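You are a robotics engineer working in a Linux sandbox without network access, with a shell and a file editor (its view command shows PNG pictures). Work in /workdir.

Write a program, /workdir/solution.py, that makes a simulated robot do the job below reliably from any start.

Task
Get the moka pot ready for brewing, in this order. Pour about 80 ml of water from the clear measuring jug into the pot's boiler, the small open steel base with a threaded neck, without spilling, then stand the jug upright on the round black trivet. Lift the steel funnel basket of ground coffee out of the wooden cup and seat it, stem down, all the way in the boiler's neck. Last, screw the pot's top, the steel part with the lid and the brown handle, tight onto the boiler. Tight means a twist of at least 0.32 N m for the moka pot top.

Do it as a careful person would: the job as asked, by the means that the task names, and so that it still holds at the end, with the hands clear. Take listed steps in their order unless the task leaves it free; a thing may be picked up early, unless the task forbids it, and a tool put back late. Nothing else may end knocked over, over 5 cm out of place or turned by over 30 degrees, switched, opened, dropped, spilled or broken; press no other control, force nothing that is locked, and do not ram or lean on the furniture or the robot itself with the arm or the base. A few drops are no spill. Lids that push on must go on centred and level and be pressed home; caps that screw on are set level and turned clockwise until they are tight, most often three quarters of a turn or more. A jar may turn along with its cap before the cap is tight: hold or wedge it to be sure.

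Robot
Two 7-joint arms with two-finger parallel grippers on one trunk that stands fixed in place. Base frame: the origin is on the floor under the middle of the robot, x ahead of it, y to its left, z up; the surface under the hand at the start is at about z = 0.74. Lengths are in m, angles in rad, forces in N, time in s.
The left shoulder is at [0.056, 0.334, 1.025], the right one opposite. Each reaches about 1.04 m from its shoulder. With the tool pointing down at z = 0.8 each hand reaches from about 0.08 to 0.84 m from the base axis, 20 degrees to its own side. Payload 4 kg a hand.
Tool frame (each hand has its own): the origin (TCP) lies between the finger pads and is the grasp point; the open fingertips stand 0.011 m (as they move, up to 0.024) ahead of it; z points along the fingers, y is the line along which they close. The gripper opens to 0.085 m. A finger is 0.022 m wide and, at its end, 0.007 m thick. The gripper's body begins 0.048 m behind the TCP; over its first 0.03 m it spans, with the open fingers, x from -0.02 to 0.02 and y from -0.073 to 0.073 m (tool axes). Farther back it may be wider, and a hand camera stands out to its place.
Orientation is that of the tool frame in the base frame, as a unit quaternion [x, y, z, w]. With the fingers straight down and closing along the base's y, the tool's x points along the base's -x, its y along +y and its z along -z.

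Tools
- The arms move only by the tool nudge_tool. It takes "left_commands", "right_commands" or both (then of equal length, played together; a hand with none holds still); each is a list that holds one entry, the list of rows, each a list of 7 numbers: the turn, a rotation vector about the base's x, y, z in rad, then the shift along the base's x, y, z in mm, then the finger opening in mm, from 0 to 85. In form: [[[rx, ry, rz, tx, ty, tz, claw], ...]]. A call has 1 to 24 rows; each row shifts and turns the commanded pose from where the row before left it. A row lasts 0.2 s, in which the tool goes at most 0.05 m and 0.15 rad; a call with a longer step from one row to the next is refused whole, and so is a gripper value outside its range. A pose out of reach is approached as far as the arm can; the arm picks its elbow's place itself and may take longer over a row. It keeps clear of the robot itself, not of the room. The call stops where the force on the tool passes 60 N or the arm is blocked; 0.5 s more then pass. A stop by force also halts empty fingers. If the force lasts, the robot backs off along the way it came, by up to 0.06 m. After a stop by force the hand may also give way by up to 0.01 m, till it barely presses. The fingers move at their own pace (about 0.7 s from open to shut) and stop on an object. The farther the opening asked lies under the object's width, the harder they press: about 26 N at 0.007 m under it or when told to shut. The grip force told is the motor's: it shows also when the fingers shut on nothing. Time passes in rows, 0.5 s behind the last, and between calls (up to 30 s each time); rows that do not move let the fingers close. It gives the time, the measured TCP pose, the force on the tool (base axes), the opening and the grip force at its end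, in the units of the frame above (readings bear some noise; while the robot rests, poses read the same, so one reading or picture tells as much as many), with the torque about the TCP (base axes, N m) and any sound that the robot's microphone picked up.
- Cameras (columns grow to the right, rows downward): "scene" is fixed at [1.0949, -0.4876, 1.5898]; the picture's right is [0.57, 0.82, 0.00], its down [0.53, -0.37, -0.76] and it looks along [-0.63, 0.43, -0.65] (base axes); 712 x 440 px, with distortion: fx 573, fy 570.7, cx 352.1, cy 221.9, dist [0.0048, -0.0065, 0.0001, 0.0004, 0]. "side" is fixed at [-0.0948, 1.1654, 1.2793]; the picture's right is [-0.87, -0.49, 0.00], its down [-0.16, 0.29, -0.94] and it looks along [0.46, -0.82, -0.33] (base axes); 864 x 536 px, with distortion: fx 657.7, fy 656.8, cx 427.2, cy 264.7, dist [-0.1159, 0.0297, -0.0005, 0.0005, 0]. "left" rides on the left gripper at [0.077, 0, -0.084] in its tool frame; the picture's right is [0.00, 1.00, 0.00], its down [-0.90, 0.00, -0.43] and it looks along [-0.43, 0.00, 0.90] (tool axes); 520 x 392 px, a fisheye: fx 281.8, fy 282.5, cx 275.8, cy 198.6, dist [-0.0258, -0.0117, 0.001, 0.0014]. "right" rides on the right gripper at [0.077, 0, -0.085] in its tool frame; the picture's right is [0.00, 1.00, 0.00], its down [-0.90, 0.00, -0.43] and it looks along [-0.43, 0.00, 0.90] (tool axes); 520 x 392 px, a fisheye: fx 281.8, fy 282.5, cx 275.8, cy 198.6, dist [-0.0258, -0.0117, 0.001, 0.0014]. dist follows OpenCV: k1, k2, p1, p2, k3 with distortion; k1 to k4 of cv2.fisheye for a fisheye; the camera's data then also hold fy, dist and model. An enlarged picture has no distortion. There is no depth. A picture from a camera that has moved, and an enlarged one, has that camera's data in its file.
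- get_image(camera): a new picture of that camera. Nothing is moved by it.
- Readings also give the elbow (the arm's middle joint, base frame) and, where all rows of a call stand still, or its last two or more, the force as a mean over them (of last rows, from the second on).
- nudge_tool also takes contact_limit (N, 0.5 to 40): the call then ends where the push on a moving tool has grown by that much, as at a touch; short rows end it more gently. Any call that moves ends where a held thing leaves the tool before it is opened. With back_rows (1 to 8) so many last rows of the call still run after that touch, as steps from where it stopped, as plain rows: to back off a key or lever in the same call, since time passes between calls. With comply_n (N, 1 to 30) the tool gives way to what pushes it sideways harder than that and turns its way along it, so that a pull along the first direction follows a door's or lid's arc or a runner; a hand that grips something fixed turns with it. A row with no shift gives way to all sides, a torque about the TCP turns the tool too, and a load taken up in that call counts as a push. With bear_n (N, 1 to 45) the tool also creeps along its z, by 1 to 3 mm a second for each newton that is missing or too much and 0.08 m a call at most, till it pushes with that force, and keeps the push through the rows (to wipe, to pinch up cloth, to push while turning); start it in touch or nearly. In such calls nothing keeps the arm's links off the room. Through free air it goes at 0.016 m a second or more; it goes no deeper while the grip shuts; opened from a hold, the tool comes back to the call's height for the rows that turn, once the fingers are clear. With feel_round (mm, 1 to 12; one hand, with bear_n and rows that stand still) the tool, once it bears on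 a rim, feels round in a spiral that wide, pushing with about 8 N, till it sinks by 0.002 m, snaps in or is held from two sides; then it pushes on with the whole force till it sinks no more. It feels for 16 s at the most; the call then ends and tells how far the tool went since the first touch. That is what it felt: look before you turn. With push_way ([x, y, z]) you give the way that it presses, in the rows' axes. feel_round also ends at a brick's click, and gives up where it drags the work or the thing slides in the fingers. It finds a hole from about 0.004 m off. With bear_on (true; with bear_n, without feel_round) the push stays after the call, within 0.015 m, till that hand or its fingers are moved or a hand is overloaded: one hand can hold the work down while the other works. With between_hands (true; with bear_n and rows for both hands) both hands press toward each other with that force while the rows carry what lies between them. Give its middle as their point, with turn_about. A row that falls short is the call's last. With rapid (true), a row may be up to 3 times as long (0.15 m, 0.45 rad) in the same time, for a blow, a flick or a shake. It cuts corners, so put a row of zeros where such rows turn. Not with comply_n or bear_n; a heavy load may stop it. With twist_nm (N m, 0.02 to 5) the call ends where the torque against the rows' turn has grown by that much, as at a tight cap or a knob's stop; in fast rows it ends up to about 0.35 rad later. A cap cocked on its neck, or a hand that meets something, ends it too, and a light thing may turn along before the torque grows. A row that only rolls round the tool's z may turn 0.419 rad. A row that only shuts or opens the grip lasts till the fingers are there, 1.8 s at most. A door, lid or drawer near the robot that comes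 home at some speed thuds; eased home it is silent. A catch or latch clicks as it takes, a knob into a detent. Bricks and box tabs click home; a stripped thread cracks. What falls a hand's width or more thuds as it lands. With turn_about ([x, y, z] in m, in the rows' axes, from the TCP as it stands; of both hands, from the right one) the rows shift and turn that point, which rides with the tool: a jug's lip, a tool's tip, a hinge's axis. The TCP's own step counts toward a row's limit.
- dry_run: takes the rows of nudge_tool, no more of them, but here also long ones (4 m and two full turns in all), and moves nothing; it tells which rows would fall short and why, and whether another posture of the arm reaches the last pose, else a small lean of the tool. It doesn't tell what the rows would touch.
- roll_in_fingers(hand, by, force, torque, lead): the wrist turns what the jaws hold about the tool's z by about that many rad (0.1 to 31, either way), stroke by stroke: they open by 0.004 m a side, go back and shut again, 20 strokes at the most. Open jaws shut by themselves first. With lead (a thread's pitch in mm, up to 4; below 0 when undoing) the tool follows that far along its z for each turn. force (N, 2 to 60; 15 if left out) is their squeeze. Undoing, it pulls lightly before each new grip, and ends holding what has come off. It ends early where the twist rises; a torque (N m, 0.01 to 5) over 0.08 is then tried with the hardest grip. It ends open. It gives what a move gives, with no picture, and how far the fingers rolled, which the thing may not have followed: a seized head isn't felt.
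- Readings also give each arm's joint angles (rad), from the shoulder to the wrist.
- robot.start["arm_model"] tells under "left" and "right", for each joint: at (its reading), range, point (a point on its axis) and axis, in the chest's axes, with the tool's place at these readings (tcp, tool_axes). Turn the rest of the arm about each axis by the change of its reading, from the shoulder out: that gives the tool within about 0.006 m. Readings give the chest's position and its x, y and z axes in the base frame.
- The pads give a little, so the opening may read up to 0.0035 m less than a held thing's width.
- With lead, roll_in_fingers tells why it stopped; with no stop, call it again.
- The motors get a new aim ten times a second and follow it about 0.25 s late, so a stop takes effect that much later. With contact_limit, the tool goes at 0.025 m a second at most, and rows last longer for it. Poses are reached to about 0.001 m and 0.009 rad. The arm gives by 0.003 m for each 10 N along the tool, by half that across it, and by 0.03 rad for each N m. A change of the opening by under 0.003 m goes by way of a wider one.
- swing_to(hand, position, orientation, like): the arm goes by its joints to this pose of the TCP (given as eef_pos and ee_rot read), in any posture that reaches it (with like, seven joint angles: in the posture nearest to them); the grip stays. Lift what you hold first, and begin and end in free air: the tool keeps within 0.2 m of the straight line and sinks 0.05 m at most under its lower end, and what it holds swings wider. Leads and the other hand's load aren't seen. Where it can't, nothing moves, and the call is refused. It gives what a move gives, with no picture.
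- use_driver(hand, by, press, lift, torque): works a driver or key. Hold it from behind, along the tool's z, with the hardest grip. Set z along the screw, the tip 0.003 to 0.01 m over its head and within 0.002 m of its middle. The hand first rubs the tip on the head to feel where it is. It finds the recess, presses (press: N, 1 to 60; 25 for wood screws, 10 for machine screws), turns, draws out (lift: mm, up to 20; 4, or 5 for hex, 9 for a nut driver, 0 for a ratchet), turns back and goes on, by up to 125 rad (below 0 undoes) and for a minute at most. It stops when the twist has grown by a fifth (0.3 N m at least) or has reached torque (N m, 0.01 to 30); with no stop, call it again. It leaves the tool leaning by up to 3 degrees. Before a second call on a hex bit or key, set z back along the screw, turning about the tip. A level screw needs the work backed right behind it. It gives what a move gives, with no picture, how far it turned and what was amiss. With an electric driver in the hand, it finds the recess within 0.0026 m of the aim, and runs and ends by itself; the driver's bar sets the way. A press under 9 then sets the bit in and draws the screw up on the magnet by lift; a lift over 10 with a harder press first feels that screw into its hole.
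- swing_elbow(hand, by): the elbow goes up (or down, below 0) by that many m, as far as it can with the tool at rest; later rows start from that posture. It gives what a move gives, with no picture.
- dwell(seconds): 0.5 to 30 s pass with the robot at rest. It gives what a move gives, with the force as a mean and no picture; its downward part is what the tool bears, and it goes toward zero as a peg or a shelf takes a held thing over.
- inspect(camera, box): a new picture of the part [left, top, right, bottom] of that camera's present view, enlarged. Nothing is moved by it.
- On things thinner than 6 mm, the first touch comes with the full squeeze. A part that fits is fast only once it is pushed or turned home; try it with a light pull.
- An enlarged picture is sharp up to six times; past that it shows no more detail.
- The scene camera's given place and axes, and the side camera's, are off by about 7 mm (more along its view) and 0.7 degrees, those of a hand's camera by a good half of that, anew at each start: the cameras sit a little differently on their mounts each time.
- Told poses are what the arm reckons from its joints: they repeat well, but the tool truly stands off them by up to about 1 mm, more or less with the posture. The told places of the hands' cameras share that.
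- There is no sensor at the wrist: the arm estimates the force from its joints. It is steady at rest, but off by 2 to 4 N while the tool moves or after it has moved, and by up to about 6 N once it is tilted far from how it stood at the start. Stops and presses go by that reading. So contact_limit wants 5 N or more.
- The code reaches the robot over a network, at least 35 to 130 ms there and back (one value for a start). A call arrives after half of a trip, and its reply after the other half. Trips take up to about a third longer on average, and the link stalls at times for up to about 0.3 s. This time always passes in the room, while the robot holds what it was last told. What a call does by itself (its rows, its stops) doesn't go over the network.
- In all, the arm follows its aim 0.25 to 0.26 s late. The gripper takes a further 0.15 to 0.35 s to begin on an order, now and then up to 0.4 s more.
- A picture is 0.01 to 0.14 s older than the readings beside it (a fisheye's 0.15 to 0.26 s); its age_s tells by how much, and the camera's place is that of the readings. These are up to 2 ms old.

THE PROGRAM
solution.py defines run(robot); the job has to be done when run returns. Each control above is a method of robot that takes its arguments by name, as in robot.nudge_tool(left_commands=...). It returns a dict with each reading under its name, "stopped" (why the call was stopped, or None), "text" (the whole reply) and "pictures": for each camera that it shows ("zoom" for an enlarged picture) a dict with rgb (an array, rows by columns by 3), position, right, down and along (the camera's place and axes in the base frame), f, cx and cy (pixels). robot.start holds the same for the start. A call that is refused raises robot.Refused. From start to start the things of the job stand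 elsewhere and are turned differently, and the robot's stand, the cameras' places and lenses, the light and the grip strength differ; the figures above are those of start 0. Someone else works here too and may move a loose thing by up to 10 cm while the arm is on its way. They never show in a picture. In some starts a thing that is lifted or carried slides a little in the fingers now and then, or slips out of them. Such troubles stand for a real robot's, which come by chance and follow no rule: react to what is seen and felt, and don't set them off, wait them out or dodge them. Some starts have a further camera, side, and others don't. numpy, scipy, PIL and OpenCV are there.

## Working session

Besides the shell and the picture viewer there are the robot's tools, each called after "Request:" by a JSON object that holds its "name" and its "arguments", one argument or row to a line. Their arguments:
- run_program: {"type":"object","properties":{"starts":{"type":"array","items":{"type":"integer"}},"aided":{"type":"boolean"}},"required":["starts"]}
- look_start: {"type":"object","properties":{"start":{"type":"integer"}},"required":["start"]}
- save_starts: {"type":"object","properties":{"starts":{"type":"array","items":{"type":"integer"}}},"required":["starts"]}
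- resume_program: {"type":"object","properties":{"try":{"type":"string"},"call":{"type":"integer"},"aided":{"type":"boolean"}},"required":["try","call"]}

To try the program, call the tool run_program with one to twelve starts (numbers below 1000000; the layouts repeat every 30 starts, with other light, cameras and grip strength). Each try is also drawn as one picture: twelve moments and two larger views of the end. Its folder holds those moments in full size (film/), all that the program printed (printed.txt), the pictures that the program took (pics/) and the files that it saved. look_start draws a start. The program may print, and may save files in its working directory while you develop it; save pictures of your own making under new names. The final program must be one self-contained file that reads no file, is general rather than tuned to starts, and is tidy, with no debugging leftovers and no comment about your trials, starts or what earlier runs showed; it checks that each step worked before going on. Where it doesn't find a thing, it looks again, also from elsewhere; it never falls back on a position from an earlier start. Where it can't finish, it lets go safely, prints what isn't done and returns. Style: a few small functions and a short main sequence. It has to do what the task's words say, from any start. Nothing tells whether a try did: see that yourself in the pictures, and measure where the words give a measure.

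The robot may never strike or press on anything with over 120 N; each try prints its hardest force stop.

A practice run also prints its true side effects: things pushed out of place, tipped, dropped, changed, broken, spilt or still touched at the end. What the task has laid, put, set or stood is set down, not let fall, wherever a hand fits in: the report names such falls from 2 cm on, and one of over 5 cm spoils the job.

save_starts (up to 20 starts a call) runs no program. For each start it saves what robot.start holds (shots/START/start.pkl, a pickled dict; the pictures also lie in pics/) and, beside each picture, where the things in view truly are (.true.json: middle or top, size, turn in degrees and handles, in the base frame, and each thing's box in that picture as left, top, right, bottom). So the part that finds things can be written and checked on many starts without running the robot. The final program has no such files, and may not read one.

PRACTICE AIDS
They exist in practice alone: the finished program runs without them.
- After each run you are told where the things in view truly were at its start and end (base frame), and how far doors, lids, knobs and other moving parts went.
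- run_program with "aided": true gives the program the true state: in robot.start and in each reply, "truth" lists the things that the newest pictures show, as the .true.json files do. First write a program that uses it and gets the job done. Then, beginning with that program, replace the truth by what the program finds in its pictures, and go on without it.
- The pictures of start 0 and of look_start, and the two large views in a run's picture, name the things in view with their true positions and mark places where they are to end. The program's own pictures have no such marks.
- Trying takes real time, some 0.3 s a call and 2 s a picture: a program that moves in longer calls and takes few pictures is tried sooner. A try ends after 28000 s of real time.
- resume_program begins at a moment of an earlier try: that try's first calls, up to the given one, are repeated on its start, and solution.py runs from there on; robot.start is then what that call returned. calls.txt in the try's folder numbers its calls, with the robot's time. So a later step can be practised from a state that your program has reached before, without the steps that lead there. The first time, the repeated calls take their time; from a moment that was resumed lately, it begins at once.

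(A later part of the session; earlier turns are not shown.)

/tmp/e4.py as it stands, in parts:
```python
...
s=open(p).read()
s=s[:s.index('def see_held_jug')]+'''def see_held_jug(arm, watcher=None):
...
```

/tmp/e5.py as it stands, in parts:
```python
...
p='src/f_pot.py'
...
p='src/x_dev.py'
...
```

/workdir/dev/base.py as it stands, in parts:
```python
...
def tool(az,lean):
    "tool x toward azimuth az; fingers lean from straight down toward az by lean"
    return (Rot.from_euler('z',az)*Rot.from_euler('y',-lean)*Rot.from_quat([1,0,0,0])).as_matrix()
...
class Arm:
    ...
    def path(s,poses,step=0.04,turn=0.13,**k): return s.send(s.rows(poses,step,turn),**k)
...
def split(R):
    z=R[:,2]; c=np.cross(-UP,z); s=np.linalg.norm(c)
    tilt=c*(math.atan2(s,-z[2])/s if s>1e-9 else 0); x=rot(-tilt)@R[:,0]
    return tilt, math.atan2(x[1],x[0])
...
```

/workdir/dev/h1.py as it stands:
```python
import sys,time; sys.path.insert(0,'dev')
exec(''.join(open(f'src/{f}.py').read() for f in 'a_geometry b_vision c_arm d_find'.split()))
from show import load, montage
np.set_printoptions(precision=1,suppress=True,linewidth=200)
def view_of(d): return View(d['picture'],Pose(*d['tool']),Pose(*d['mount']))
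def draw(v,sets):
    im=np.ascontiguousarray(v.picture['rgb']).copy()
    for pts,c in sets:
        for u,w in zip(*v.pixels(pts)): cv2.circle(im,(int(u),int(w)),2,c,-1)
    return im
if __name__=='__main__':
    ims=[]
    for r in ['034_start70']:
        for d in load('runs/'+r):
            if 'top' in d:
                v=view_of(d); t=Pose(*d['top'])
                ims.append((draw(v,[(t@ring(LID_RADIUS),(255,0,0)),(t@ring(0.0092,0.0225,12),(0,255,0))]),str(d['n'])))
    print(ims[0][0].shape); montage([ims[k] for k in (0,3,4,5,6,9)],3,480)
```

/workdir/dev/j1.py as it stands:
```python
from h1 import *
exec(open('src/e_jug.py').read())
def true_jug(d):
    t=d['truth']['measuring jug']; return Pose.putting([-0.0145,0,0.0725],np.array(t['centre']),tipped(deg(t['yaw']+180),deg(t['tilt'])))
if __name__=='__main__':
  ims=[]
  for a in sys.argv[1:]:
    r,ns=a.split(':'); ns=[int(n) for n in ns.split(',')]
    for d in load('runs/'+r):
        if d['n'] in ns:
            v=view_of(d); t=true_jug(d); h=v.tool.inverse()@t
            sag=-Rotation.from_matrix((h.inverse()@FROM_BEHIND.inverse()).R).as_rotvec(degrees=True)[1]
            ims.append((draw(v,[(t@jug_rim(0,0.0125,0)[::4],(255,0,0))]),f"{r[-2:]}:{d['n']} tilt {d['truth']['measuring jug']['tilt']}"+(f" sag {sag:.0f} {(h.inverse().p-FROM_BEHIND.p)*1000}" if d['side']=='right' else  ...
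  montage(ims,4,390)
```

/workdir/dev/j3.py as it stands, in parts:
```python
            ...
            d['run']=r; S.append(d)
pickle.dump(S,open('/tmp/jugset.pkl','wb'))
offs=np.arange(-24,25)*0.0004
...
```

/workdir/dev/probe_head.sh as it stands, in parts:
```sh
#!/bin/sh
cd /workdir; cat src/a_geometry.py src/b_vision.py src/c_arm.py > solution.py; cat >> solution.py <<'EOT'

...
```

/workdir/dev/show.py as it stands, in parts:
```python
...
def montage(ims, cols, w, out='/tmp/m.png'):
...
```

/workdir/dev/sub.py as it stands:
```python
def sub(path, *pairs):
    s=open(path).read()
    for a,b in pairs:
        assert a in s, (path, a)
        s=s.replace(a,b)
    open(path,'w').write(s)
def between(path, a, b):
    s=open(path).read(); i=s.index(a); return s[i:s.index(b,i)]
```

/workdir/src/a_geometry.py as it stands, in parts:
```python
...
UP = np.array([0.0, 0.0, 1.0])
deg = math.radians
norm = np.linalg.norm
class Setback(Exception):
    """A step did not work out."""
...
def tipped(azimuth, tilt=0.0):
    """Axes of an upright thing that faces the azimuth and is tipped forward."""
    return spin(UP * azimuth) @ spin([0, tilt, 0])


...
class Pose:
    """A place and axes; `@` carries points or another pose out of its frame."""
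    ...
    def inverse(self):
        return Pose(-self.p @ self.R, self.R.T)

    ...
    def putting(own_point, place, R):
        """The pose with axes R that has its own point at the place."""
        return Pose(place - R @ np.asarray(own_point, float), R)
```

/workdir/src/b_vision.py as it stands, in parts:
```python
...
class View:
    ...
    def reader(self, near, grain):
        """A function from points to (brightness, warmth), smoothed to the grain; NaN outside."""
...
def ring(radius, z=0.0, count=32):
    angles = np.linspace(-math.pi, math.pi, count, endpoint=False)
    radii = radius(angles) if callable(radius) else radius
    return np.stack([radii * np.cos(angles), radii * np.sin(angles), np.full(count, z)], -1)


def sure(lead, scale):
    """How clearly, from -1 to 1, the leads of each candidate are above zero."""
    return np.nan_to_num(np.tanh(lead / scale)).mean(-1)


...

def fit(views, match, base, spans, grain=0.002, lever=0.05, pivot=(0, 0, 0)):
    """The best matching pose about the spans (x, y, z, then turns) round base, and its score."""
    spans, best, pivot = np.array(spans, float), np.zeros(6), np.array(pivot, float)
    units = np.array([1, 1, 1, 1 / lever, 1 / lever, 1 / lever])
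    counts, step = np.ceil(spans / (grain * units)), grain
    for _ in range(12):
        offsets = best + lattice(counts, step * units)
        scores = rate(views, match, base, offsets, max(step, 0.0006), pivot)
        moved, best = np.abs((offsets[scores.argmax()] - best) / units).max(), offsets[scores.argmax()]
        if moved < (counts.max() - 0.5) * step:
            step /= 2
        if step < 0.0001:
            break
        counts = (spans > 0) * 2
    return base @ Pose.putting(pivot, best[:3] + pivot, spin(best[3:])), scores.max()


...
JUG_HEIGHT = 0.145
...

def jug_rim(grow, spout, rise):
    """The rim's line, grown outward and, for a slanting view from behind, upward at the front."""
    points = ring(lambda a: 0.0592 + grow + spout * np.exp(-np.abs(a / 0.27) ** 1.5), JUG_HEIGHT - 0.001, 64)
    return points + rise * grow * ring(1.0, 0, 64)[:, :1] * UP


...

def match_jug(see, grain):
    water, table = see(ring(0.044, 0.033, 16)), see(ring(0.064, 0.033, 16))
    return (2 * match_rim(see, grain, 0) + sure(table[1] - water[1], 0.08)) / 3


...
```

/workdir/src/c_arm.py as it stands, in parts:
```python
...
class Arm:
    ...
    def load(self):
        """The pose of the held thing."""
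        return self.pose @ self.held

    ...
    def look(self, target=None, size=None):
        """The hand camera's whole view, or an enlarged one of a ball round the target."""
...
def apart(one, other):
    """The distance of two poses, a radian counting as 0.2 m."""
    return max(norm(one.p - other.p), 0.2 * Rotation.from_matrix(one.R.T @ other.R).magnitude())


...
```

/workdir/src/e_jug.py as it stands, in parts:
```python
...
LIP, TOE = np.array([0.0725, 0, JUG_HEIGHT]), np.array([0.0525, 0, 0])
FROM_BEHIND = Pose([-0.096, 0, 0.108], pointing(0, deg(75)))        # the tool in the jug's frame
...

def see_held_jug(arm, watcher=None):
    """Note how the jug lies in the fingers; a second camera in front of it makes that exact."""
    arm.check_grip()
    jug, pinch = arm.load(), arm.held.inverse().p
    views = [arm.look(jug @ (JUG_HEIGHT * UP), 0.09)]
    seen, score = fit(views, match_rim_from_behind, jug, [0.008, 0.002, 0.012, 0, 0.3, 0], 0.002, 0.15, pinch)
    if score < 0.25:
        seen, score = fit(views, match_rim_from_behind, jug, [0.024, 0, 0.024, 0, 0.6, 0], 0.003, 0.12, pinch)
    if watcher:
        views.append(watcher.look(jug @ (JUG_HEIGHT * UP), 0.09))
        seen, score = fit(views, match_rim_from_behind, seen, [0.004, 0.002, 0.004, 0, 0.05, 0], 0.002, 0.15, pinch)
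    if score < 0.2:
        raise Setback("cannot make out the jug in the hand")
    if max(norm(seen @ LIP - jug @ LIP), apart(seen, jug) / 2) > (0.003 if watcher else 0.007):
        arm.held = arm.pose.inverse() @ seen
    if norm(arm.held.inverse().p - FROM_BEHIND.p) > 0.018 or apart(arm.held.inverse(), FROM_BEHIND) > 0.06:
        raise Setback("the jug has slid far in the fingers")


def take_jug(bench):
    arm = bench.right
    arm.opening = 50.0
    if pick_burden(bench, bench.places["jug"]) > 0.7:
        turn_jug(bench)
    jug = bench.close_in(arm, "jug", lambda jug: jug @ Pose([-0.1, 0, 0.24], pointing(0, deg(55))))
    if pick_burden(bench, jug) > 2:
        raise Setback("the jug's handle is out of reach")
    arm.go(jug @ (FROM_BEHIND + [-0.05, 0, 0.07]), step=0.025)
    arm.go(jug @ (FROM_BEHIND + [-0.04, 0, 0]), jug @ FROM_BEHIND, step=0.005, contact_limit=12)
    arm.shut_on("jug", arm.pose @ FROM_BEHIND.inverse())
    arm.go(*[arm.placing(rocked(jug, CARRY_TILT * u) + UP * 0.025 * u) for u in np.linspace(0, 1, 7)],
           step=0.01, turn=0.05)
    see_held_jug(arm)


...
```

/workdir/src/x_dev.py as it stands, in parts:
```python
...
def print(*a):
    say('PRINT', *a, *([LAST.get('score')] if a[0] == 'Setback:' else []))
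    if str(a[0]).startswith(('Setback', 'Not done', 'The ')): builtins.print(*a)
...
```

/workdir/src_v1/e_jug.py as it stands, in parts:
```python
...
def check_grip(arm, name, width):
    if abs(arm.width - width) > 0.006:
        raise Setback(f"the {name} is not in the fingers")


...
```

View /tmp/m.png

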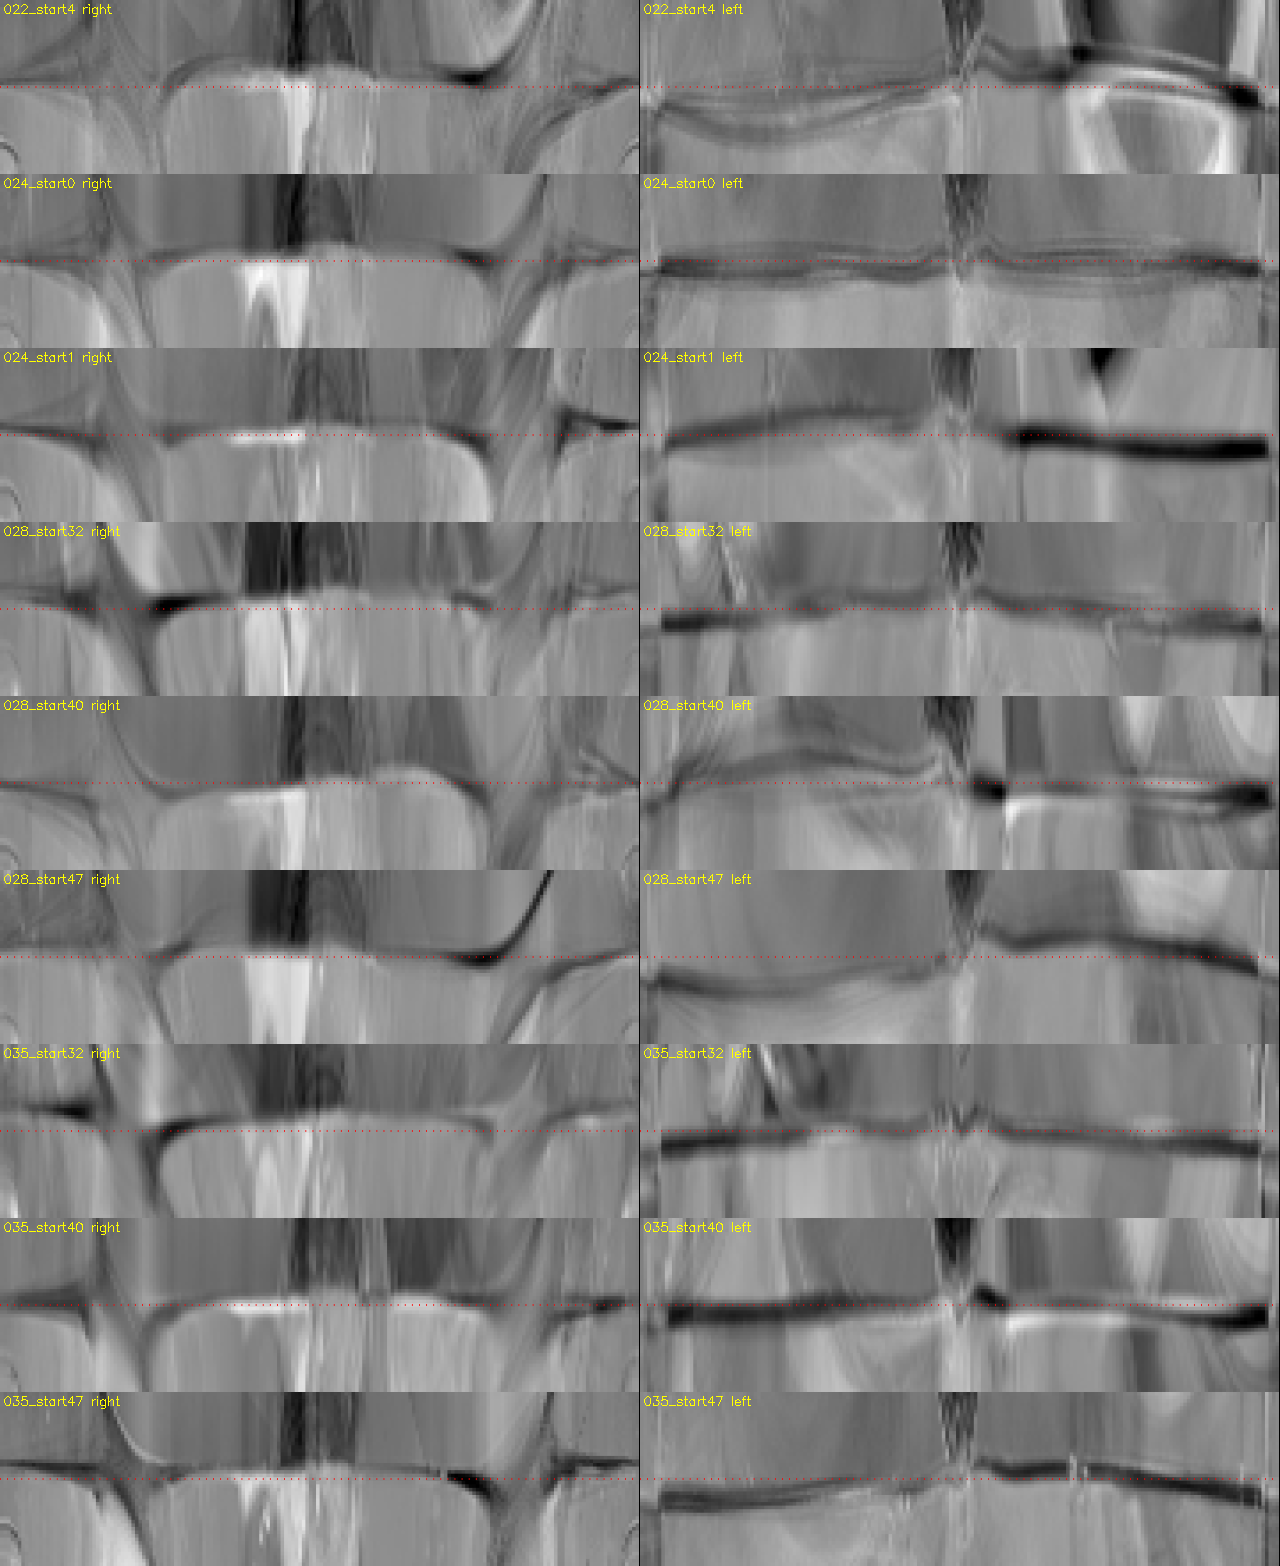

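```bash
cd /workdir && cat > dev/j4.py <<'EOF'
from j1 import *
import pickle
S=pickle.load(open('/tmp/jugset.pkl','rb'))
def sagof(tool,j):
    h=(tool.inverse()@j).inverse(); return -Rotation.from_matrix((h@FROM_BEHIND.inverse()).R).as_rotvec(degrees=True)[1],(h.p-FROM_BEHIND.p)*1000
COS=ring(1.0,0,64)[:,0]
def mk(kind,wide0=0.0012,wk=1.5,sc=0.3,ww=3,dz=0.001):
    def m(see,grain):
        wide=wide0+wk*grain
        L,I,O=(see(jug_rim(g,0.0125,1.0)+dz*UP) for g in (0,-wide,wide))
        line,inner,outer=(x[0]+ww*x[1] for x in (L,I,O))
        if kind=='old': return sure(np.minimum(inner,outer)-line,sc)
        back=COS<-0.3
        if kind=='a':   # line at back, step in front
            return sure(np.where(back,np.minimum(inner,outer)-line,I[0]-L[0]),sc)
        if kind=='b':
            return sure(np.where(back,np.minimum(inner,outer)-line,(I[0]-L[0])+2*(O[1]-I[1])),sc)
        if kind=='c':
            return sure(np.where(back,(inner+outer)/2-line,(inner+outer)/2-line),sc)
        if kind=='d':
            return (sure(np.minimum(inner,outer)-line,sc)+sure(np.where(back,O[0]-L[0],I[0]-L[0]),sc))/2
        if kind=='e':
            return (sure((np.minimum(inner,outer)-line)[...,back],sc)+sure((I[0]-L[0])[...,~back],sc))/2
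        if kind=='f':
            return (sure(inner-line,sc)+sure(outer-line,sc))/2
    return m
own=[d for d in S if d['side']=='right']
def evaluate(m,verbose=False):
    E=[];out=[]
    for d in own:
        v=view_of(d); t=true_jug(d); base=v.tool@FROM_BEHIND.inverse(); pinch=FROM_BEHIND.p
        ts,tp=sagof(v.tool,t)
        b=base@Pose.putting(pinch,pinch,tipped(0,deg(10)))
        p1,s1=fit([v],m,b,[0,0.002,0,0,0.27,0],0.001,0.12,pinch)
        g1,_=sagof(v.tool,p1)
        E.append((norm(tp)>12,g1-ts,s1,ts))
        if verbose: print(d['run'],d['n'],f'true {ts:.1f}',tp,f'pivot {g1-ts:.1f} {s1:.2f}')
    return np.array(E)
if __name__=='__main__':
  for name,m in [(k,mk(k)) for k in 'old a b c d e f'.split()]+[('old dz0',mk('old',dz=0))]:
    E=evaluate(m); s=E[E[:,0]==0]; b=E[E[:,0]==1]
    print(name,'err mean %.2f sd %.2f max %.1f n>2: %d'%(s[:,1].mean(),s[:,1].std(),np.abs(s[:,1]-np.median(s[:,1])).max(),(np.abs(s[:,1]-np.median(s[:,1]))>2).sum()),'score pct',np.percentile(s[:,2],[0,5,50]).round(2)*100,'big',b[:,2].round(2)*100,len(s))
EOF
time python dev/j4.py
```

```text
old err mean 0.25 sd 1.27 max 4.3 n>2: 20 score pct [-4. 10. 30.] big [-5. -3. -1. -3.] 162
a err mean 0.13 sd 1.11 max 5.5 n>2: 11 score pct [29. 37. 53.] big [14. 15. 10. 12.] 162
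b err mean -0.07 sd 0.62 max 2.4 n>2: 1 score pct [36. 40. 61.] big [11. 13. 15. 15.] 162
c err mean 0.16 sd 0.98 max 4.3 n>2: 9 score pct [27. 35. 51.] big [13. 13. 10.  9.] 162
d err mean 0.19 sd 1.06 max 4.9 n>2: 12 score pct [14. 27. 40.] big [7. 8. 3. 3.] 162
e err mean 0.23 sd 1.27 max 5.5 n>2: 18 score pct [24. 32. 54.] big [12. 13.  8.  9.] 162
f err mean 0.25 sd 1.04 max 4.3 n>2: 13 score pct [23. 32. 47.] big [12. 12.  9.  7.] 162
old dz0 err mean -0.91 sd 1.39 max 8.1 n>2: 16 score pct [-8.  7. 25.] big [-3. -4. -3. -5.] 162
real	0m26.199s
user	0m25.956s
sys	0m0.432s
```

```bash
cd /workdir && cat > dev/j5.py <<'EOF'
from j4 import *
def mb(kw=2,sc=0.3,th=-0.3,wide0=0.0012,wk=1.5,kb=1,dz=0.001,both=0):
    def m(see,grain):
        wide=wide0+wk*grain
        L,I,O=(see(jug_rim(g,0.0125,1.0)+dz*UP) for g in (0,-wide,wide))
        line,inner,outer=(x[0]+3*x[1] for x in (L,I,O))
        return sure(np.where(COS<th,np.minimum(inner,outer)-line,kb*(I[0]-L[0])+kw*(O[1]-I[1])),sc)
    return m
def wide_eval(m):
    R=[]
    for d in own:
        v=view_of(d); t=true_jug(d); base=v.tool@FROM_BEHIND.inverse(); pinch=FROM_BEHIND.p
        ts,tp=sagof(v.tool,t)
        b=base@Pose.putting(pinch,pinch,tipped(0,deg(10)))
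        p1,s1=fit([v],m,b,[0,0.002,0,0,0.27,0],0.001,0.12,pinch)
        b=base@Pose.putting(pinch+[0,0,0.018],pinch,tipped(0,deg(5)))
        p2,s2=fit([v],m,b,[0.016,0,0.024,0,0.3,0],0.002,0.1,pinch+[0,0,0.018])
        g2,q2=sagof(v.tool,p2)
        R.append((norm(tp)>12,s1,s2,g2-ts,*(q2-tp),norm(p1@LIP-t@LIP)*1000,norm(p2@LIP-t@LIP)*1000))
    return np.array(R)
if __name__=='__main__':
    for name,m in [('b',mb()),('kw4',mb(kw=4)),('kw6',mb(kw=6)),('th0',mb(th=0)),('th-.6',mb(th=-0.6)),('sc.2',mb(sc=0.2)),('sc.5',mb(sc=.5)),('kb.5 kw3',mb(kb=.5,kw=3))]:
        E=evaluate(m); s=E[E[:,0]==0]; b=E[E[:,0]==1]
        print(name,'err mean %.2f sd %.2f max %.1f'%(s[:,1].mean(),s[:,1].std(),np.abs(s[:,1]-np.median(s[:,1])).max()),'score pct',np.percentile(s[:,2],[0,5,50]).round(2)*100,'big',b[:,2].round(2)*100,len(s))
    t0=time.time(); R=wide_eval(mb()); print((time.time()-t0)/len(R))
    np.set_printoptions(precision=2)
    print(R[R[:,0]==1]); s=R[R[:,0]==0]
    print('gain',np.percentile(s[:,2]-s[:,1],[0,50,90,100])); print(np.percentile(s[:,3:],[0,5,50,95,100],axis=0))
EOF
time python dev/j5.py
```

```text
b err mean -0.07 sd 0.62 max 2.4 score pct [36. 40. 61.] big [11. 13. 15. 15.] 162
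kw4 err mean -0.05 sd 0.61 max 1.6 score pct [36. 43. 63.] big [17. 14. 19. 18.] 162
kw6 err mean -0.01 sd 0.66 max 1.9 score pct [33. 44. 67.] big [15. 15. 20. 19.] 162
th0 err mean -0.01 sd 0.63 max 2.3 score pct [20. 37. 56.] big [ 8. 10. 14. 13.] 162
th-.6 err mean -0.10 sd 0.61 max 1.5 score pct [31. 42. 63.] big [17. 14. 19. 18.] 162
sc.2 err mean -0.03 sd 0.65 max 2.3 score pct [32. 42. 65.] big [17. 15. 18. 18.] 162
sc.5 err mean -0.09 sd 0.59 max 1.3 score pct [29. 35. 52.] big [ 8. 10. 11. 11.] 162
kb.5 kw3 err mean -0.06 sd 0.62 max 2.0 score pct [28. 37. 58.] big [13. 11. 15. 14.] 162
0.15427074662174087
[[ 1.    0.11  0.87 -1.14 -3.97 -0.48  3.44 18.7   3.89]
 [ 1.    0.13  0.89 -0.92 -3.6  -0.48  2.91 18.73  3.54]
 [ 1.    0.15  0.55  0.83  2.92 -1.38 -4.41  7.05  6.82]
 [ 1.    0.15  0.57 -0.32  5.76 -1.38 -4.36  6.14  9.79]]
gain [-0.41  0.13  0.27  0.42]
[[ -2.33 -10.99  -5.79  -4.42   0.47   0.77]
 [ -1.84  -6.15  -2.2   -1.73   1.06   1.68]
 [ -0.72  -2.89  -0.19   1.97   2.91   4.02]
 [  0.31   3.24   1.12   4.06  10.45   8.59]
 [  6.07   7.29   3.18   5.2   14.24  19.45]]
real	0m49.815s
user	0m47.289s
sys	0m4.760s
```

```bash
cd /workdir && cat > dev/j6.py <<'EOF'
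from j5 import *
np.set_printoptions(precision=1)
m=mb(kw=3,th=-0.5,sc=0.4)
RIM=JUG_HEIGHT*UP
res={}
for i,d in enumerate(S):
    if d['side']!='right': continue
    w=S[i+1] if i+1<len(S) and S[i+1]['side']=='left' and S[i+1]['n']==d['n']+1 else None
    v=view_of(d); t=true_jug(d); base=v.tool@FROM_BEHIND.inverse(); pinch=FROM_BEHIND.p
    b=base@Pose.putting(pinch+[0,0,0.018],pinch,tipped(0,deg(5)))
    p2,s2=fit([v],m,b,[0.016,0,0.024,0,0.3,0],0.002,0.1,pinch+[0,0,0.018])
    p3,s3=fit([v],m,p2,[0.003,0.003,0.002,0,0.03,0],0.001,0.06,RIM)
    def err(p): return [*(t.inverse()@(p@LIP)-LIP)*1000, sagof(v.tool,p)[0]-sagof(v.tool,t)[0]]
    row=[s2*100,s3*100,*err(p3)]
    if w:
        vw=view_of(w)
        p4,s4=fit([vw],match_rim,p3,[0.012,0.006,0,0,0,0],0.002)
        p5,s5=fit([v,vw],m,p3,[0.006,0.003,0.003,0,0.03,0],0.001,0.06,RIM)
        row+=[s4*100,*err(p4),s5*100,*err(p5)]
    else: row+=[np.nan]*10
    res.setdefault(d['run'],[]).append(row)
for r,a in res.items():
    a=np.array(a); print(r); 
    for f in (np.nanmin,np.nanmedian,np.nanmax): print('   ',' '.join('%6.1f'%x for x in f(a,0)))
EOF
time python dev/j6.py
```

```text
022_start4
      53.7   66.3   -4.7   -2.0    0.9   -1.6   61.7    0.8   -1.4    0.9   -1.6   78.1    0.8   -1.6    0.7   -1.9
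      64.8   84.8    0.5    1.7    1.7   -1.1   75.0    1.3    2.7    1.7   -1.2   81.2    1.3    2.4    1.8   -1.4
      75.0   89.2    2.5    5.6    2.2    0.1   80.8    1.7    6.0    2.1   -0.7   84.2    1.8    5.7    2.5   -0.9
024_start0
      57.2   69.6   -0.8   -3.0   -0.2   -1.2   51.1   -1.0   -2.8   -0.2   -1.1   71.3    0.4   -2.8   -0.4   -1.1
      78.1   84.7    0.3    0.2    1.0   -1.0   71.3   -0.5    0.7    1.1   -1.0   73.4    0.9    0.7    1.0   -1.0
      84.5   86.7    1.2    3.6    1.4   -0.0   79.8    0.1    3.2    1.4   -0.0   78.1    1.5    3.8    1.3   -0.0
024_start1
      52.4   64.6   -4.2   -3.2   -1.9   -1.9   71.0    0.5   -2.8   -1.1   -1.0   77.4    0.8   -2.5   -1.0   -0.9
      80.7   83.8    1.9   -1.5    0.4   -0.8   87.6    1.4   -1.3    0.3   -0.9   80.7    1.5   -1.5    0.1   -0.7
      85.9   88.4   10.5    2.4    1.4    0.4   91.1    1.8    1.6    0.7   -0.2   84.4    2.1    2.0    0.6   -0.0
028_start32
      24.2   67.5   -3.1   -0.6    0.5   -1.1   74.3    0.6   -0.8    0.5   -1.1   71.8    1.1   -0.5    0.0   -0.9
      66.3   75.4    2.1    1.2    0.9   -0.6   83.8    1.7    1.1    0.9   -0.6   73.9    2.1    1.6    0.7   -0.3
      72.8   82.7    3.6    3.6    1.9    0.7   87.6    2.0    2.7    1.7    0.4   76.2    2.7    2.9    1.5   -0.0
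028_start40
      72.3   73.5   -6.0   -6.0   -0.9   -1.6   47.6   -0.4   -5.7   -0.9   -1.6   71.3    0.1   -6.1   -0.8   -1.4
      79.3   82.6    1.4   -1.3   -0.1   -0.9   52.2    0.9   -1.9   -0.3   -1.0   73.6    1.5   -1.8   -0.5   -0.8
      87.6   88.0    2.4    2.0    1.6    0.2   58.6    1.5    2.7    0.7   -0.5   76.9    1.9    2.0    0.2   -0.5
028_start47
      39.9   60.1   -5.8   -1.9   -1.0   -1.1   67.5   -0.1    1.1   -0.7   -1.1   64.5    0.9    0.3   -1.1   -1.1
      66.8   80.1    1.0    1.8    0.3   -0.5   78.4    0.8    3.8    0.0   -0.5   69.3    1.7    3.1   -0.1   -0.5
      71.6   83.5    2.5   10.2    1.9    0.3   84.5    1.7   12.0    1.8   -0.0   74.1    2.4   11.0    1.5   -0.1
035_start32
      41.8   50.5   -3.0   -2.0   -2.5   -1.4   79.5   -0.2   -1.5   -1.0   -1.4   55.5   -0.8   -1.4   -0.9   -4.6
      58.0   62.7    5.3    0.1   -0.2   -0.6   81.4    0.8   -0.5    0.1   -0.6   57.6    2.3    0.0   -0.4    0.5
      83.8   84.6   16.3    2.3    1.8    0.4   87.0    1.9    1.2    0.9    0.3   61.3    3.0    1.9    4.0    1.0
035_start40
      63.6   65.3   -3.9   -1.5   -0.0   -2.1   31.8   -0.4   -0.5   -0.0   -2.1   69.0    0.6   -0.7   -0.4   -1.7
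      84.2   85.4    1.3    0.7    1.1   -1.6   37.7    0.5    0.8    0.9   -1.5   75.5    1.6    0.6    0.6   -1.3
      88.2   89.0    2.6    2.0    2.5    0.2   50.1    1.7    2.1    2.5   -0.5   78.9    2.3    1.7    2.0   -0.5
035_start47
      34.7   40.4   -2.1   -1.3  -15.5   -1.4   58.1    0.3    0.7   -1.2   -0.8   64.6    1.1   -0.8   -1.5   -0.9
      75.5   86.4    2.0   -0.7    0.4   -0.4   66.7    1.1    1.1    0.1   -0.3   73.9    2.1    0.0    0.1   -0.3
      82.0   90.5    7.2    3.2    2.6    5.7   71.1    2.1    3.3    1.0    0.2   79.1    2.6    1.6    1.3    0.3
real	0m46.313s
user	0m41.619s
sys	0m7.385s
```

```bash
cd /workdir && python - <<'EOF'
import sys; sys.path.insert(0,'dev')
from sub import *
sub('src/b_vision.py',
('''def fit(views, match, base, spans, grain=0.002, lever=0.05, pivot=(0, 0, 0)):
    """The best matching pose about the spans (x, y, z, then turns) round base, and its score."""''',
'''def fit(views, match, base, spans, grain=0.002, lever=0.05, pivot=(0, 0, 0), drag=0.0):
    """The best matching pose about the spans (x, y, z, then turns) round base, and its score less drag * shift."""'''),
('''max(step, 0.0006), pivot)
''','''max(step, 0.0006), pivot) - drag * norm(offsets[:, :3], axis=1)
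'''))
EOF
cat > dev/j7.py <<'EOF'
from j5 import *
np.set_printoptions(precision=1)
RIM=JUG_HEIGHT*UP
def go(m,drag,verbose=False):
  A=[];t0=time.time()
  for i,d in enumerate(S):
    if d['side']!='right': continue
    v=view_of(d); t=true_jug(d); base=v.tool@FROM_BEHIND.inverse(); pinch=FROM_BEHIND.p
    p,s=fit([v],m,base,[0.002,0.002,0.002,0,0.3,0],0.002,0.1,pinch,drag); s0=s
    if s<0.45:
        p2,s2=fit([v],m,base,[0.015,0,0.045,0,0.35,0],0.002,0.1,pinch,drag/2)
        p2,s2=fit([v],m,p2,[0.002,0.002,0.002,0,0.03,0],0.001,0.1,pinch,drag)
        if s2>s+0.15: p,s=p2,s2
    g,q=sagof(v.tool,p); ts,tp=sagof(v.tool,t)
    A.append([norm(tp)>12,s0*100,s*100,*(t.inverse()@(p@LIP)-LIP)*1000,g-ts,*(q-tp)])
    if verbose and (abs(g-ts)>2 or norm((q-tp)[[0,2]])>6 or s0<0.45): print(d['run'],d['n'],round(ts),np.array(A[-1]))
  A=np.array(A); print('drag',drag,'t',(time.time()-t0)/len(A))
  for row in np.percentile(A[A[:,0]==0][:,1:],[0,5,50,95,100],axis=0): print('   ',' '.join('%6.1f'%x for x in row))
if __name__=='__main__':
  m=mb(kw=3,th=-0.5,sc=0.4)
  for drag in (10,20,40): go(m,drag,drag==20)
EOF
time python dev/j7.py
```

```text
drag 10 t 0.061609108764004994
      48.4   48.4   -9.6   -5.9   -1.3   -1.9   -7.0   -4.4   -3.4
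      56.1   56.1   -4.8   -2.6   -0.7   -1.3   -4.5   -1.8   -2.4
      74.6   74.6    0.5    0.5    0.7   -0.5   -0.9    0.4    0.7
      85.5   85.5    4.2    4.4    2.0    0.6    4.9    2.3    3.2
      87.2   87.2    6.3    8.9    2.6    1.1    9.8    3.6    4.4
028_start47 164 14 [ 0.  57.6 57.6 -9.6  0.3  3.4  0.3  9.8  0.1 -4.2]
028_start47 169 15 [ 0.  53.3 53.3 -9.6  1.9  1.9  0.3  9.8 -0.2 -2.9]
028_start47 174 14 [ 0.  54.3 54.3 -9.1  2.   1.3  0.7  9.6  0.1 -3.4]
028_start47 179 15 [  0.   54.3  54.3 -10.1   2.6   3.2   0.2  10.2  -0.8  -3.7]
028_start47 184 14 [ 0.  55.2 55.2 -5.1 -0.6 -1.1  1.   5.7  1.7 -1.9]
028_start47 219 14 [ 0.  53.2 53.2 -9.7  2.7  1.8  0.5 10.  -0.8 -3.2]
028_start47 269 14 [ 0.  60.5 60.5 -5.2  4.7  0.8  0.5  5.6 -0.5 -2.3]
028_start47 281 15 [ 0.  47.1 47.1 -8.9  0.7 -0.   0.9  9.4  0.5 -2.5]
028_start47 287 16 [ 0.  54.1 54.1 -9.3  0.8  0.9  0.6  9.6  1.7 -2.6]
035_start32 201 -2 [ 1.   9.5 83.1  3.6  0.5 -0.2 -1.  -3.7 -0.7  3. ]
035_start32 204 -2 [ 1.  11.1 83.8  3.   0.3 -0.3 -0.6 -3.1 -0.6  2. ]
035_start47 84 6 [ 1.  15.8 65.2 -2.8  3.8  2.3  0.4  2.8  0.6 -3.5]
035_start47 87 7 [ 1.  14.7 61.3 -5.6  3.4  3.9  0.2  5.6  1.  -4.5]
drag 20 t 0.058353072189422976
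      47.1   47.1  -10.1   -5.9   -1.3   -1.8   -5.7   -3.6   -4.2
      53.3   53.3   -5.1   -2.1   -0.7   -1.2   -3.9   -1.8   -2.5
      71.1   71.1    0.0    0.7    0.8   -0.5   -0.4    0.3    0.5
      82.9   82.9    3.7    4.4    2.1    0.6    5.5    2.1    2.4
      84.2   84.2    5.5    8.9    3.4    1.1   10.2    3.1    3.8
drag 40 t 0.06873835713030343
      36.9   36.9  -10.2   -5.9   -1.4   -1.4   -5.4   -3.3   -4.3
      47.5   47.8   -9.6   -2.2   -0.7   -1.1   -2.6   -1.8   -3.4
      65.0   65.2   -0.3    1.2    0.8   -0.3   -0.0   -0.0    0.3
      78.9   78.9    2.5    4.7    2.3    0.7    9.8    2.0    2.4
      81.1   81.1    5.4    8.5    3.4    1.1   10.5    3.1    3.7
real	0m32.100s
user	0m31.223s
sys	0m1.749s
```

```bash
cd /workdir && python - <<'EOF'
import sys; sys.path.insert(0,'dev')
from sub import *
old=between('src/b_vision.py','def jug_rim','def match_jug')
sub('src/b_vision.py',(old,'''def jug_rim(grow, spout=0.0125):
    return ring(lambda a: 0.0592 + grow + spout * np.exp(-np.abs(a / 0.27) ** 1.5), JUG_HEIGHT - 0.001, 64)


def match_rim(see, grain, spout=0.0125):
    """The jug's rim, a dark and colourless line; origin under the jug's axis, x toward the spout."""
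    wide = 0.0012 + 1.5 * grain
    line, inner, outer = (np.tensordot([1, 3], see(jug_rim(grow, spout)), 1) for grow in (0, -wide, wide))
    return sure(np.minimum(inner, outer) - line, 0.3)


def match_held_rim(see, grain):
    """The rim from low behind: a dark line at the back, and further on the edge of the paler glass."""
    wide, forward = 0.0012 + 1.5 * grain, ring(1.0, 0, 64)[:, :1]
    line, inner, outer = (see(jug_rim(grow) + (0.001 + grow * forward) * UP) for grow in (0, -wide, wide))
    dark = np.minimum(*(np.tensordot([1, 3], beside - line, 1) for beside in (inner, outer)))
    return sure(np.where(forward[:, 0] < -0.5, dark, inner[0] - line[0] + 3 * (outer[1] - inner[1])), 0.4)


'''))
old=between('src/e_jug.py','def see_held_jug','def take_jug')
sub('src/e_jug.py',(old,'''def see_held_jug(arm, watcher=None):
    """Note how the jug lies in the fingers; a second camera in front of it makes that exact."""
    arm.check_grip()
    jug, pinch, near = arm.load(), arm.held.inverse().p, [0.002, 0.002, 0.002, 0, 0.3, 0]
    views = [arm.look(jug @ (JUG_HEIGHT * UP), 0.09)]
    seen, score = fit(views, match_held_rim, jug, near, lever=0.1, pivot=pinch, drag=10)
    if score < 0.45:
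        seen, _ = fit(views, match_held_rim, jug, [0.015, 0, 0.045, 0, 0.35, 0], lever=0.1, pivot=pinch, drag=5)
        seen, score = fit(views, match_held_rim, seen, near, lever=0.1, pivot=pinch, drag=10)
    if score < 0.3:
        raise Setback("cannot make out the jug in the hand")
    if watcher:
        view = watcher.look(seen @ (JUG_HEIGHT * UP), 0.09)
        seen, _ = fit([view], match_rim, seen, [0.012, 0.006, 0, 0, 0, 0], drag=10)
    if max(norm(seen @ LIP - jug @ LIP), apart(seen, jug) / 2) > (0.004 if watcher else 0.007):
        arm.held = arm.pose.inverse() @ seen
    if norm(arm.held.inverse().p - FROM_BEHIND.p) > 0.018 or apart(arm.held.inverse(), FROM_BEHIND) > 0.06:
        raise Setback("the jug has slid far in the fingers")


'''))
sub('dev/j1.py',("jug_rim(0,0.0125,0)","jug_rim(0)"))
EOF
python - <<'EOF'
import sys; sys.path.insert(0,'/workdir/dev')
import os; os.chdir('/workdir')
from j1 import *
ims=[]
for r in ['035_start40','035_start47','035_start32']:
    for d in load('runs/'+r):
        if 'jug' in d:
            print(r,d['n'],d['side'],d['tag'],d['jug'][0] if isinstance(d['jug'],tuple) else d['jug'],d['picture']['rgb'].shape,d['picture']['f'], d['truth']['measuring jug']['tilt'])
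            ims.append((d['picture']['rgb'],r+' '+str(d['n'])))
montage(ims,3,520)
EOF
```

```text
035_start40 72 right ['pour_water', 'take_jug', '_side_go'] [ 0.3 -0.4  0.7] (520, 520, 3) 995.5 0
035_start40 163 right ['run', 'attempt', '_after'] [0.5 0.4 0.8] (520, 520, 3) 938.4 0
035_start47 74 right ['pour_water', 'take_jug', '_side_go'] [ 0.4 -0.3  0.7] (520, 520, 3) 987.4 0
035_start47 116 right ['pour_water', 'take_jug', '_side_go'] [ 0.4 -0.4  0.7] (520, 520, 3) 986.5 0
035_start47 205 right ['run', 'attempt', '_after'] [0.4 0.5 0.8] (520, 520, 3) 935.9 0
035_start32 74 right ['pour_water', 'take_jug', '_side_go'] [ 0.5 -0.1  0.7] (520, 520, 3) 988.3 0
035_start32 112 right ['pour_water', 'take_jug', '_side_go'] [ 0.5 -0.1  0.7] (520, 520, 3) 994.6 0
035_start32 197 right ['pour_water', 'take_jug', '_side_go'] [ 0.5 -0.1  0.7] (520, 520, 3) 988.3 0
035_start32 233 right ['pour_water', 'take_jug', '_side_go'] [ 0.4 -0.3  0.7] (520, 520, 3) 988.3 0
```

View /tmp/m.png

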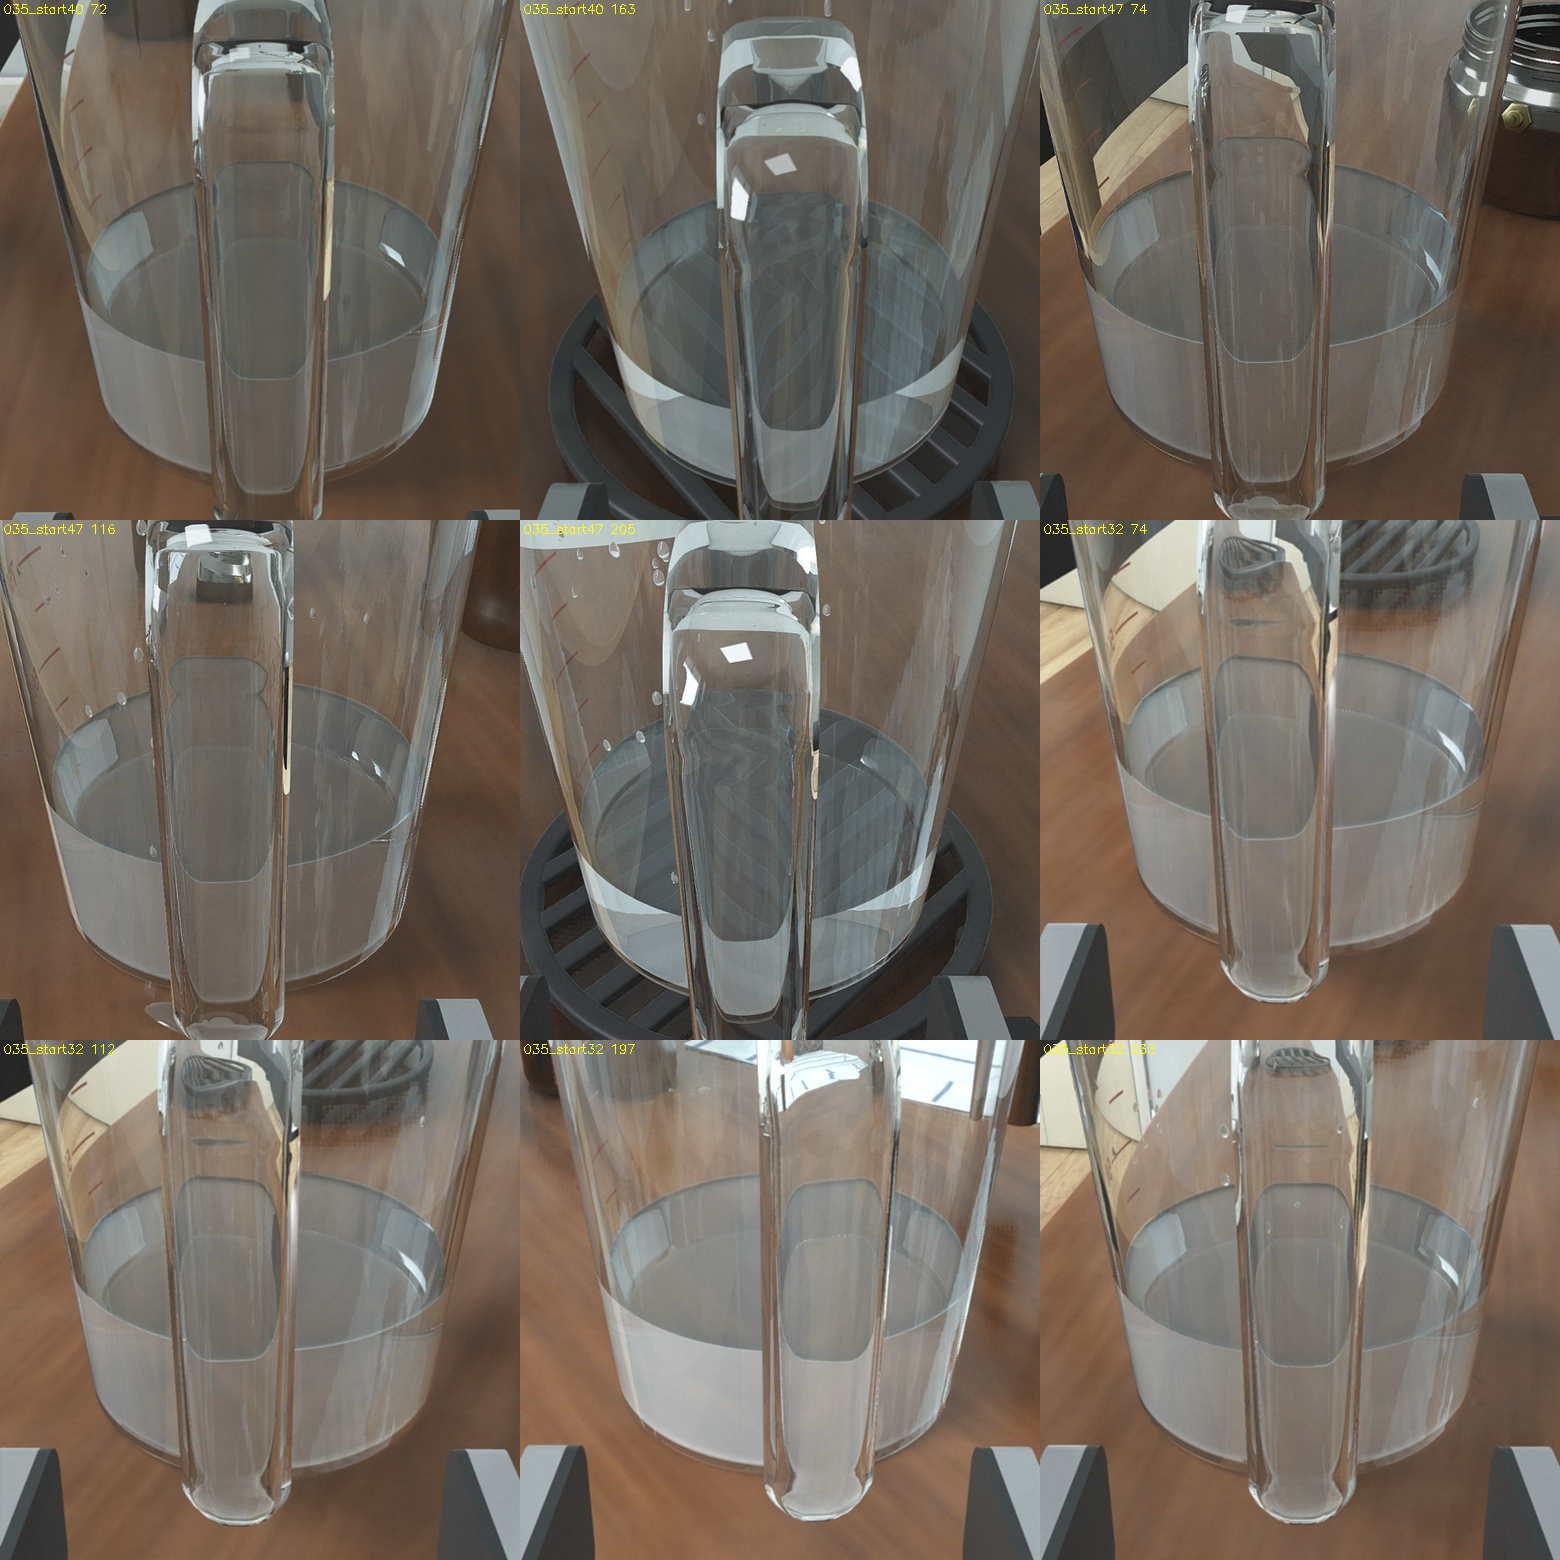

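```bash
cd /workdir && grep -h "ml " runs/035_start40/log.txt | tail -3; grep -h "ml " runs/035_start47/log.txt | tail -3; python - <<'EOF'
import sys; sys.path.insert(0,'/workdir/dev')
from j1 import *
ims=[]
zs=np.arange(-0.005,0.06,0.00025)
for r in ['035_start40','035_start47','035_start32']:
    for d in load('runs/'+r):
        if 'jug' in d:
            v=view_of(d); t=true_jug(d)
            ang=np.radians(np.arange(115,246,0.5))
            rad=0.0505+0.0067*zs/0.145
            pts=np.stack([rad[:,None]*np.cos(ang),rad[:,None]*np.sin(ang),zs[:,None]+0*ang],-1)
            b=v.reader(t.p,0.0003)(t@pts)[0]
            sel=(np.abs(ang-math.pi)>deg(22))&(np.abs(ang-math.pi)<deg(45))
            out=[]
            for s in (sel&(ang<math.pi),sel&(ang>math.pi)):
                p=np.nanmean(b[:,s],1); g=np.convolve(p,[1,1,1,0,-1,-1,-1],'same'); g[zs<0.015]=0; g[-5:]=0
                out.append(zs[np.nanargmin(g)]*1000)
            print(r,d['n'],out)
            im=np.clip(np.exp(np.nan_to_num(b[::-1])),0,255).astype(np.uint8); im=np.dstack([im]*3)
            for z in (0,0.01,0.02,0.03,0.04): im[len(zs)-1-int(round((z+0.005)/0.00025)),::6]=(255,0,0)
            ims.append((im,r+' '+str(d['n'])))
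montage(ims[:6],3,400)
EOF
```

```text
[142]   ml 79.0 0.6 t 199.2
[144]   ml 79.9 0.67 t 203.1
[144] PRINT The boiler holds about 80 ml of water.
[184]   ml 78.1 0.64 t 261.4
[186]   ml 84.4 0.69 t 265.8
[186] PRINT The boiler holds about 84 ml of water.
035_start40 72 [np.float64(44.50000000000005), np.float64(45.25000000000005)]
035_start40 163 [np.float64(32.750000000000036), np.float64(32.750000000000036)]
035_start47 74 [np.float64(46.25000000000005), np.float64(46.00000000000005)]
035_start47 116 [np.float64(46.25000000000005), np.float64(45.75000000000005)]
035_start47 205 [np.float64(34.250000000000036), np.float64(33.000000000000036)]
035_start32 74 [np.float64(45.50000000000005), np.float64(46.00000000000005)]
035_start32 112 [np.float64(45.75000000000005), np.float64(46.50000000000005)]
035_start32 197 [np.float64(43.50000000000004), np.float64(44.50000000000005)]
035_start32 233 [np.float64(43.75000000000004), np.float64(45.00000000000005)]
```

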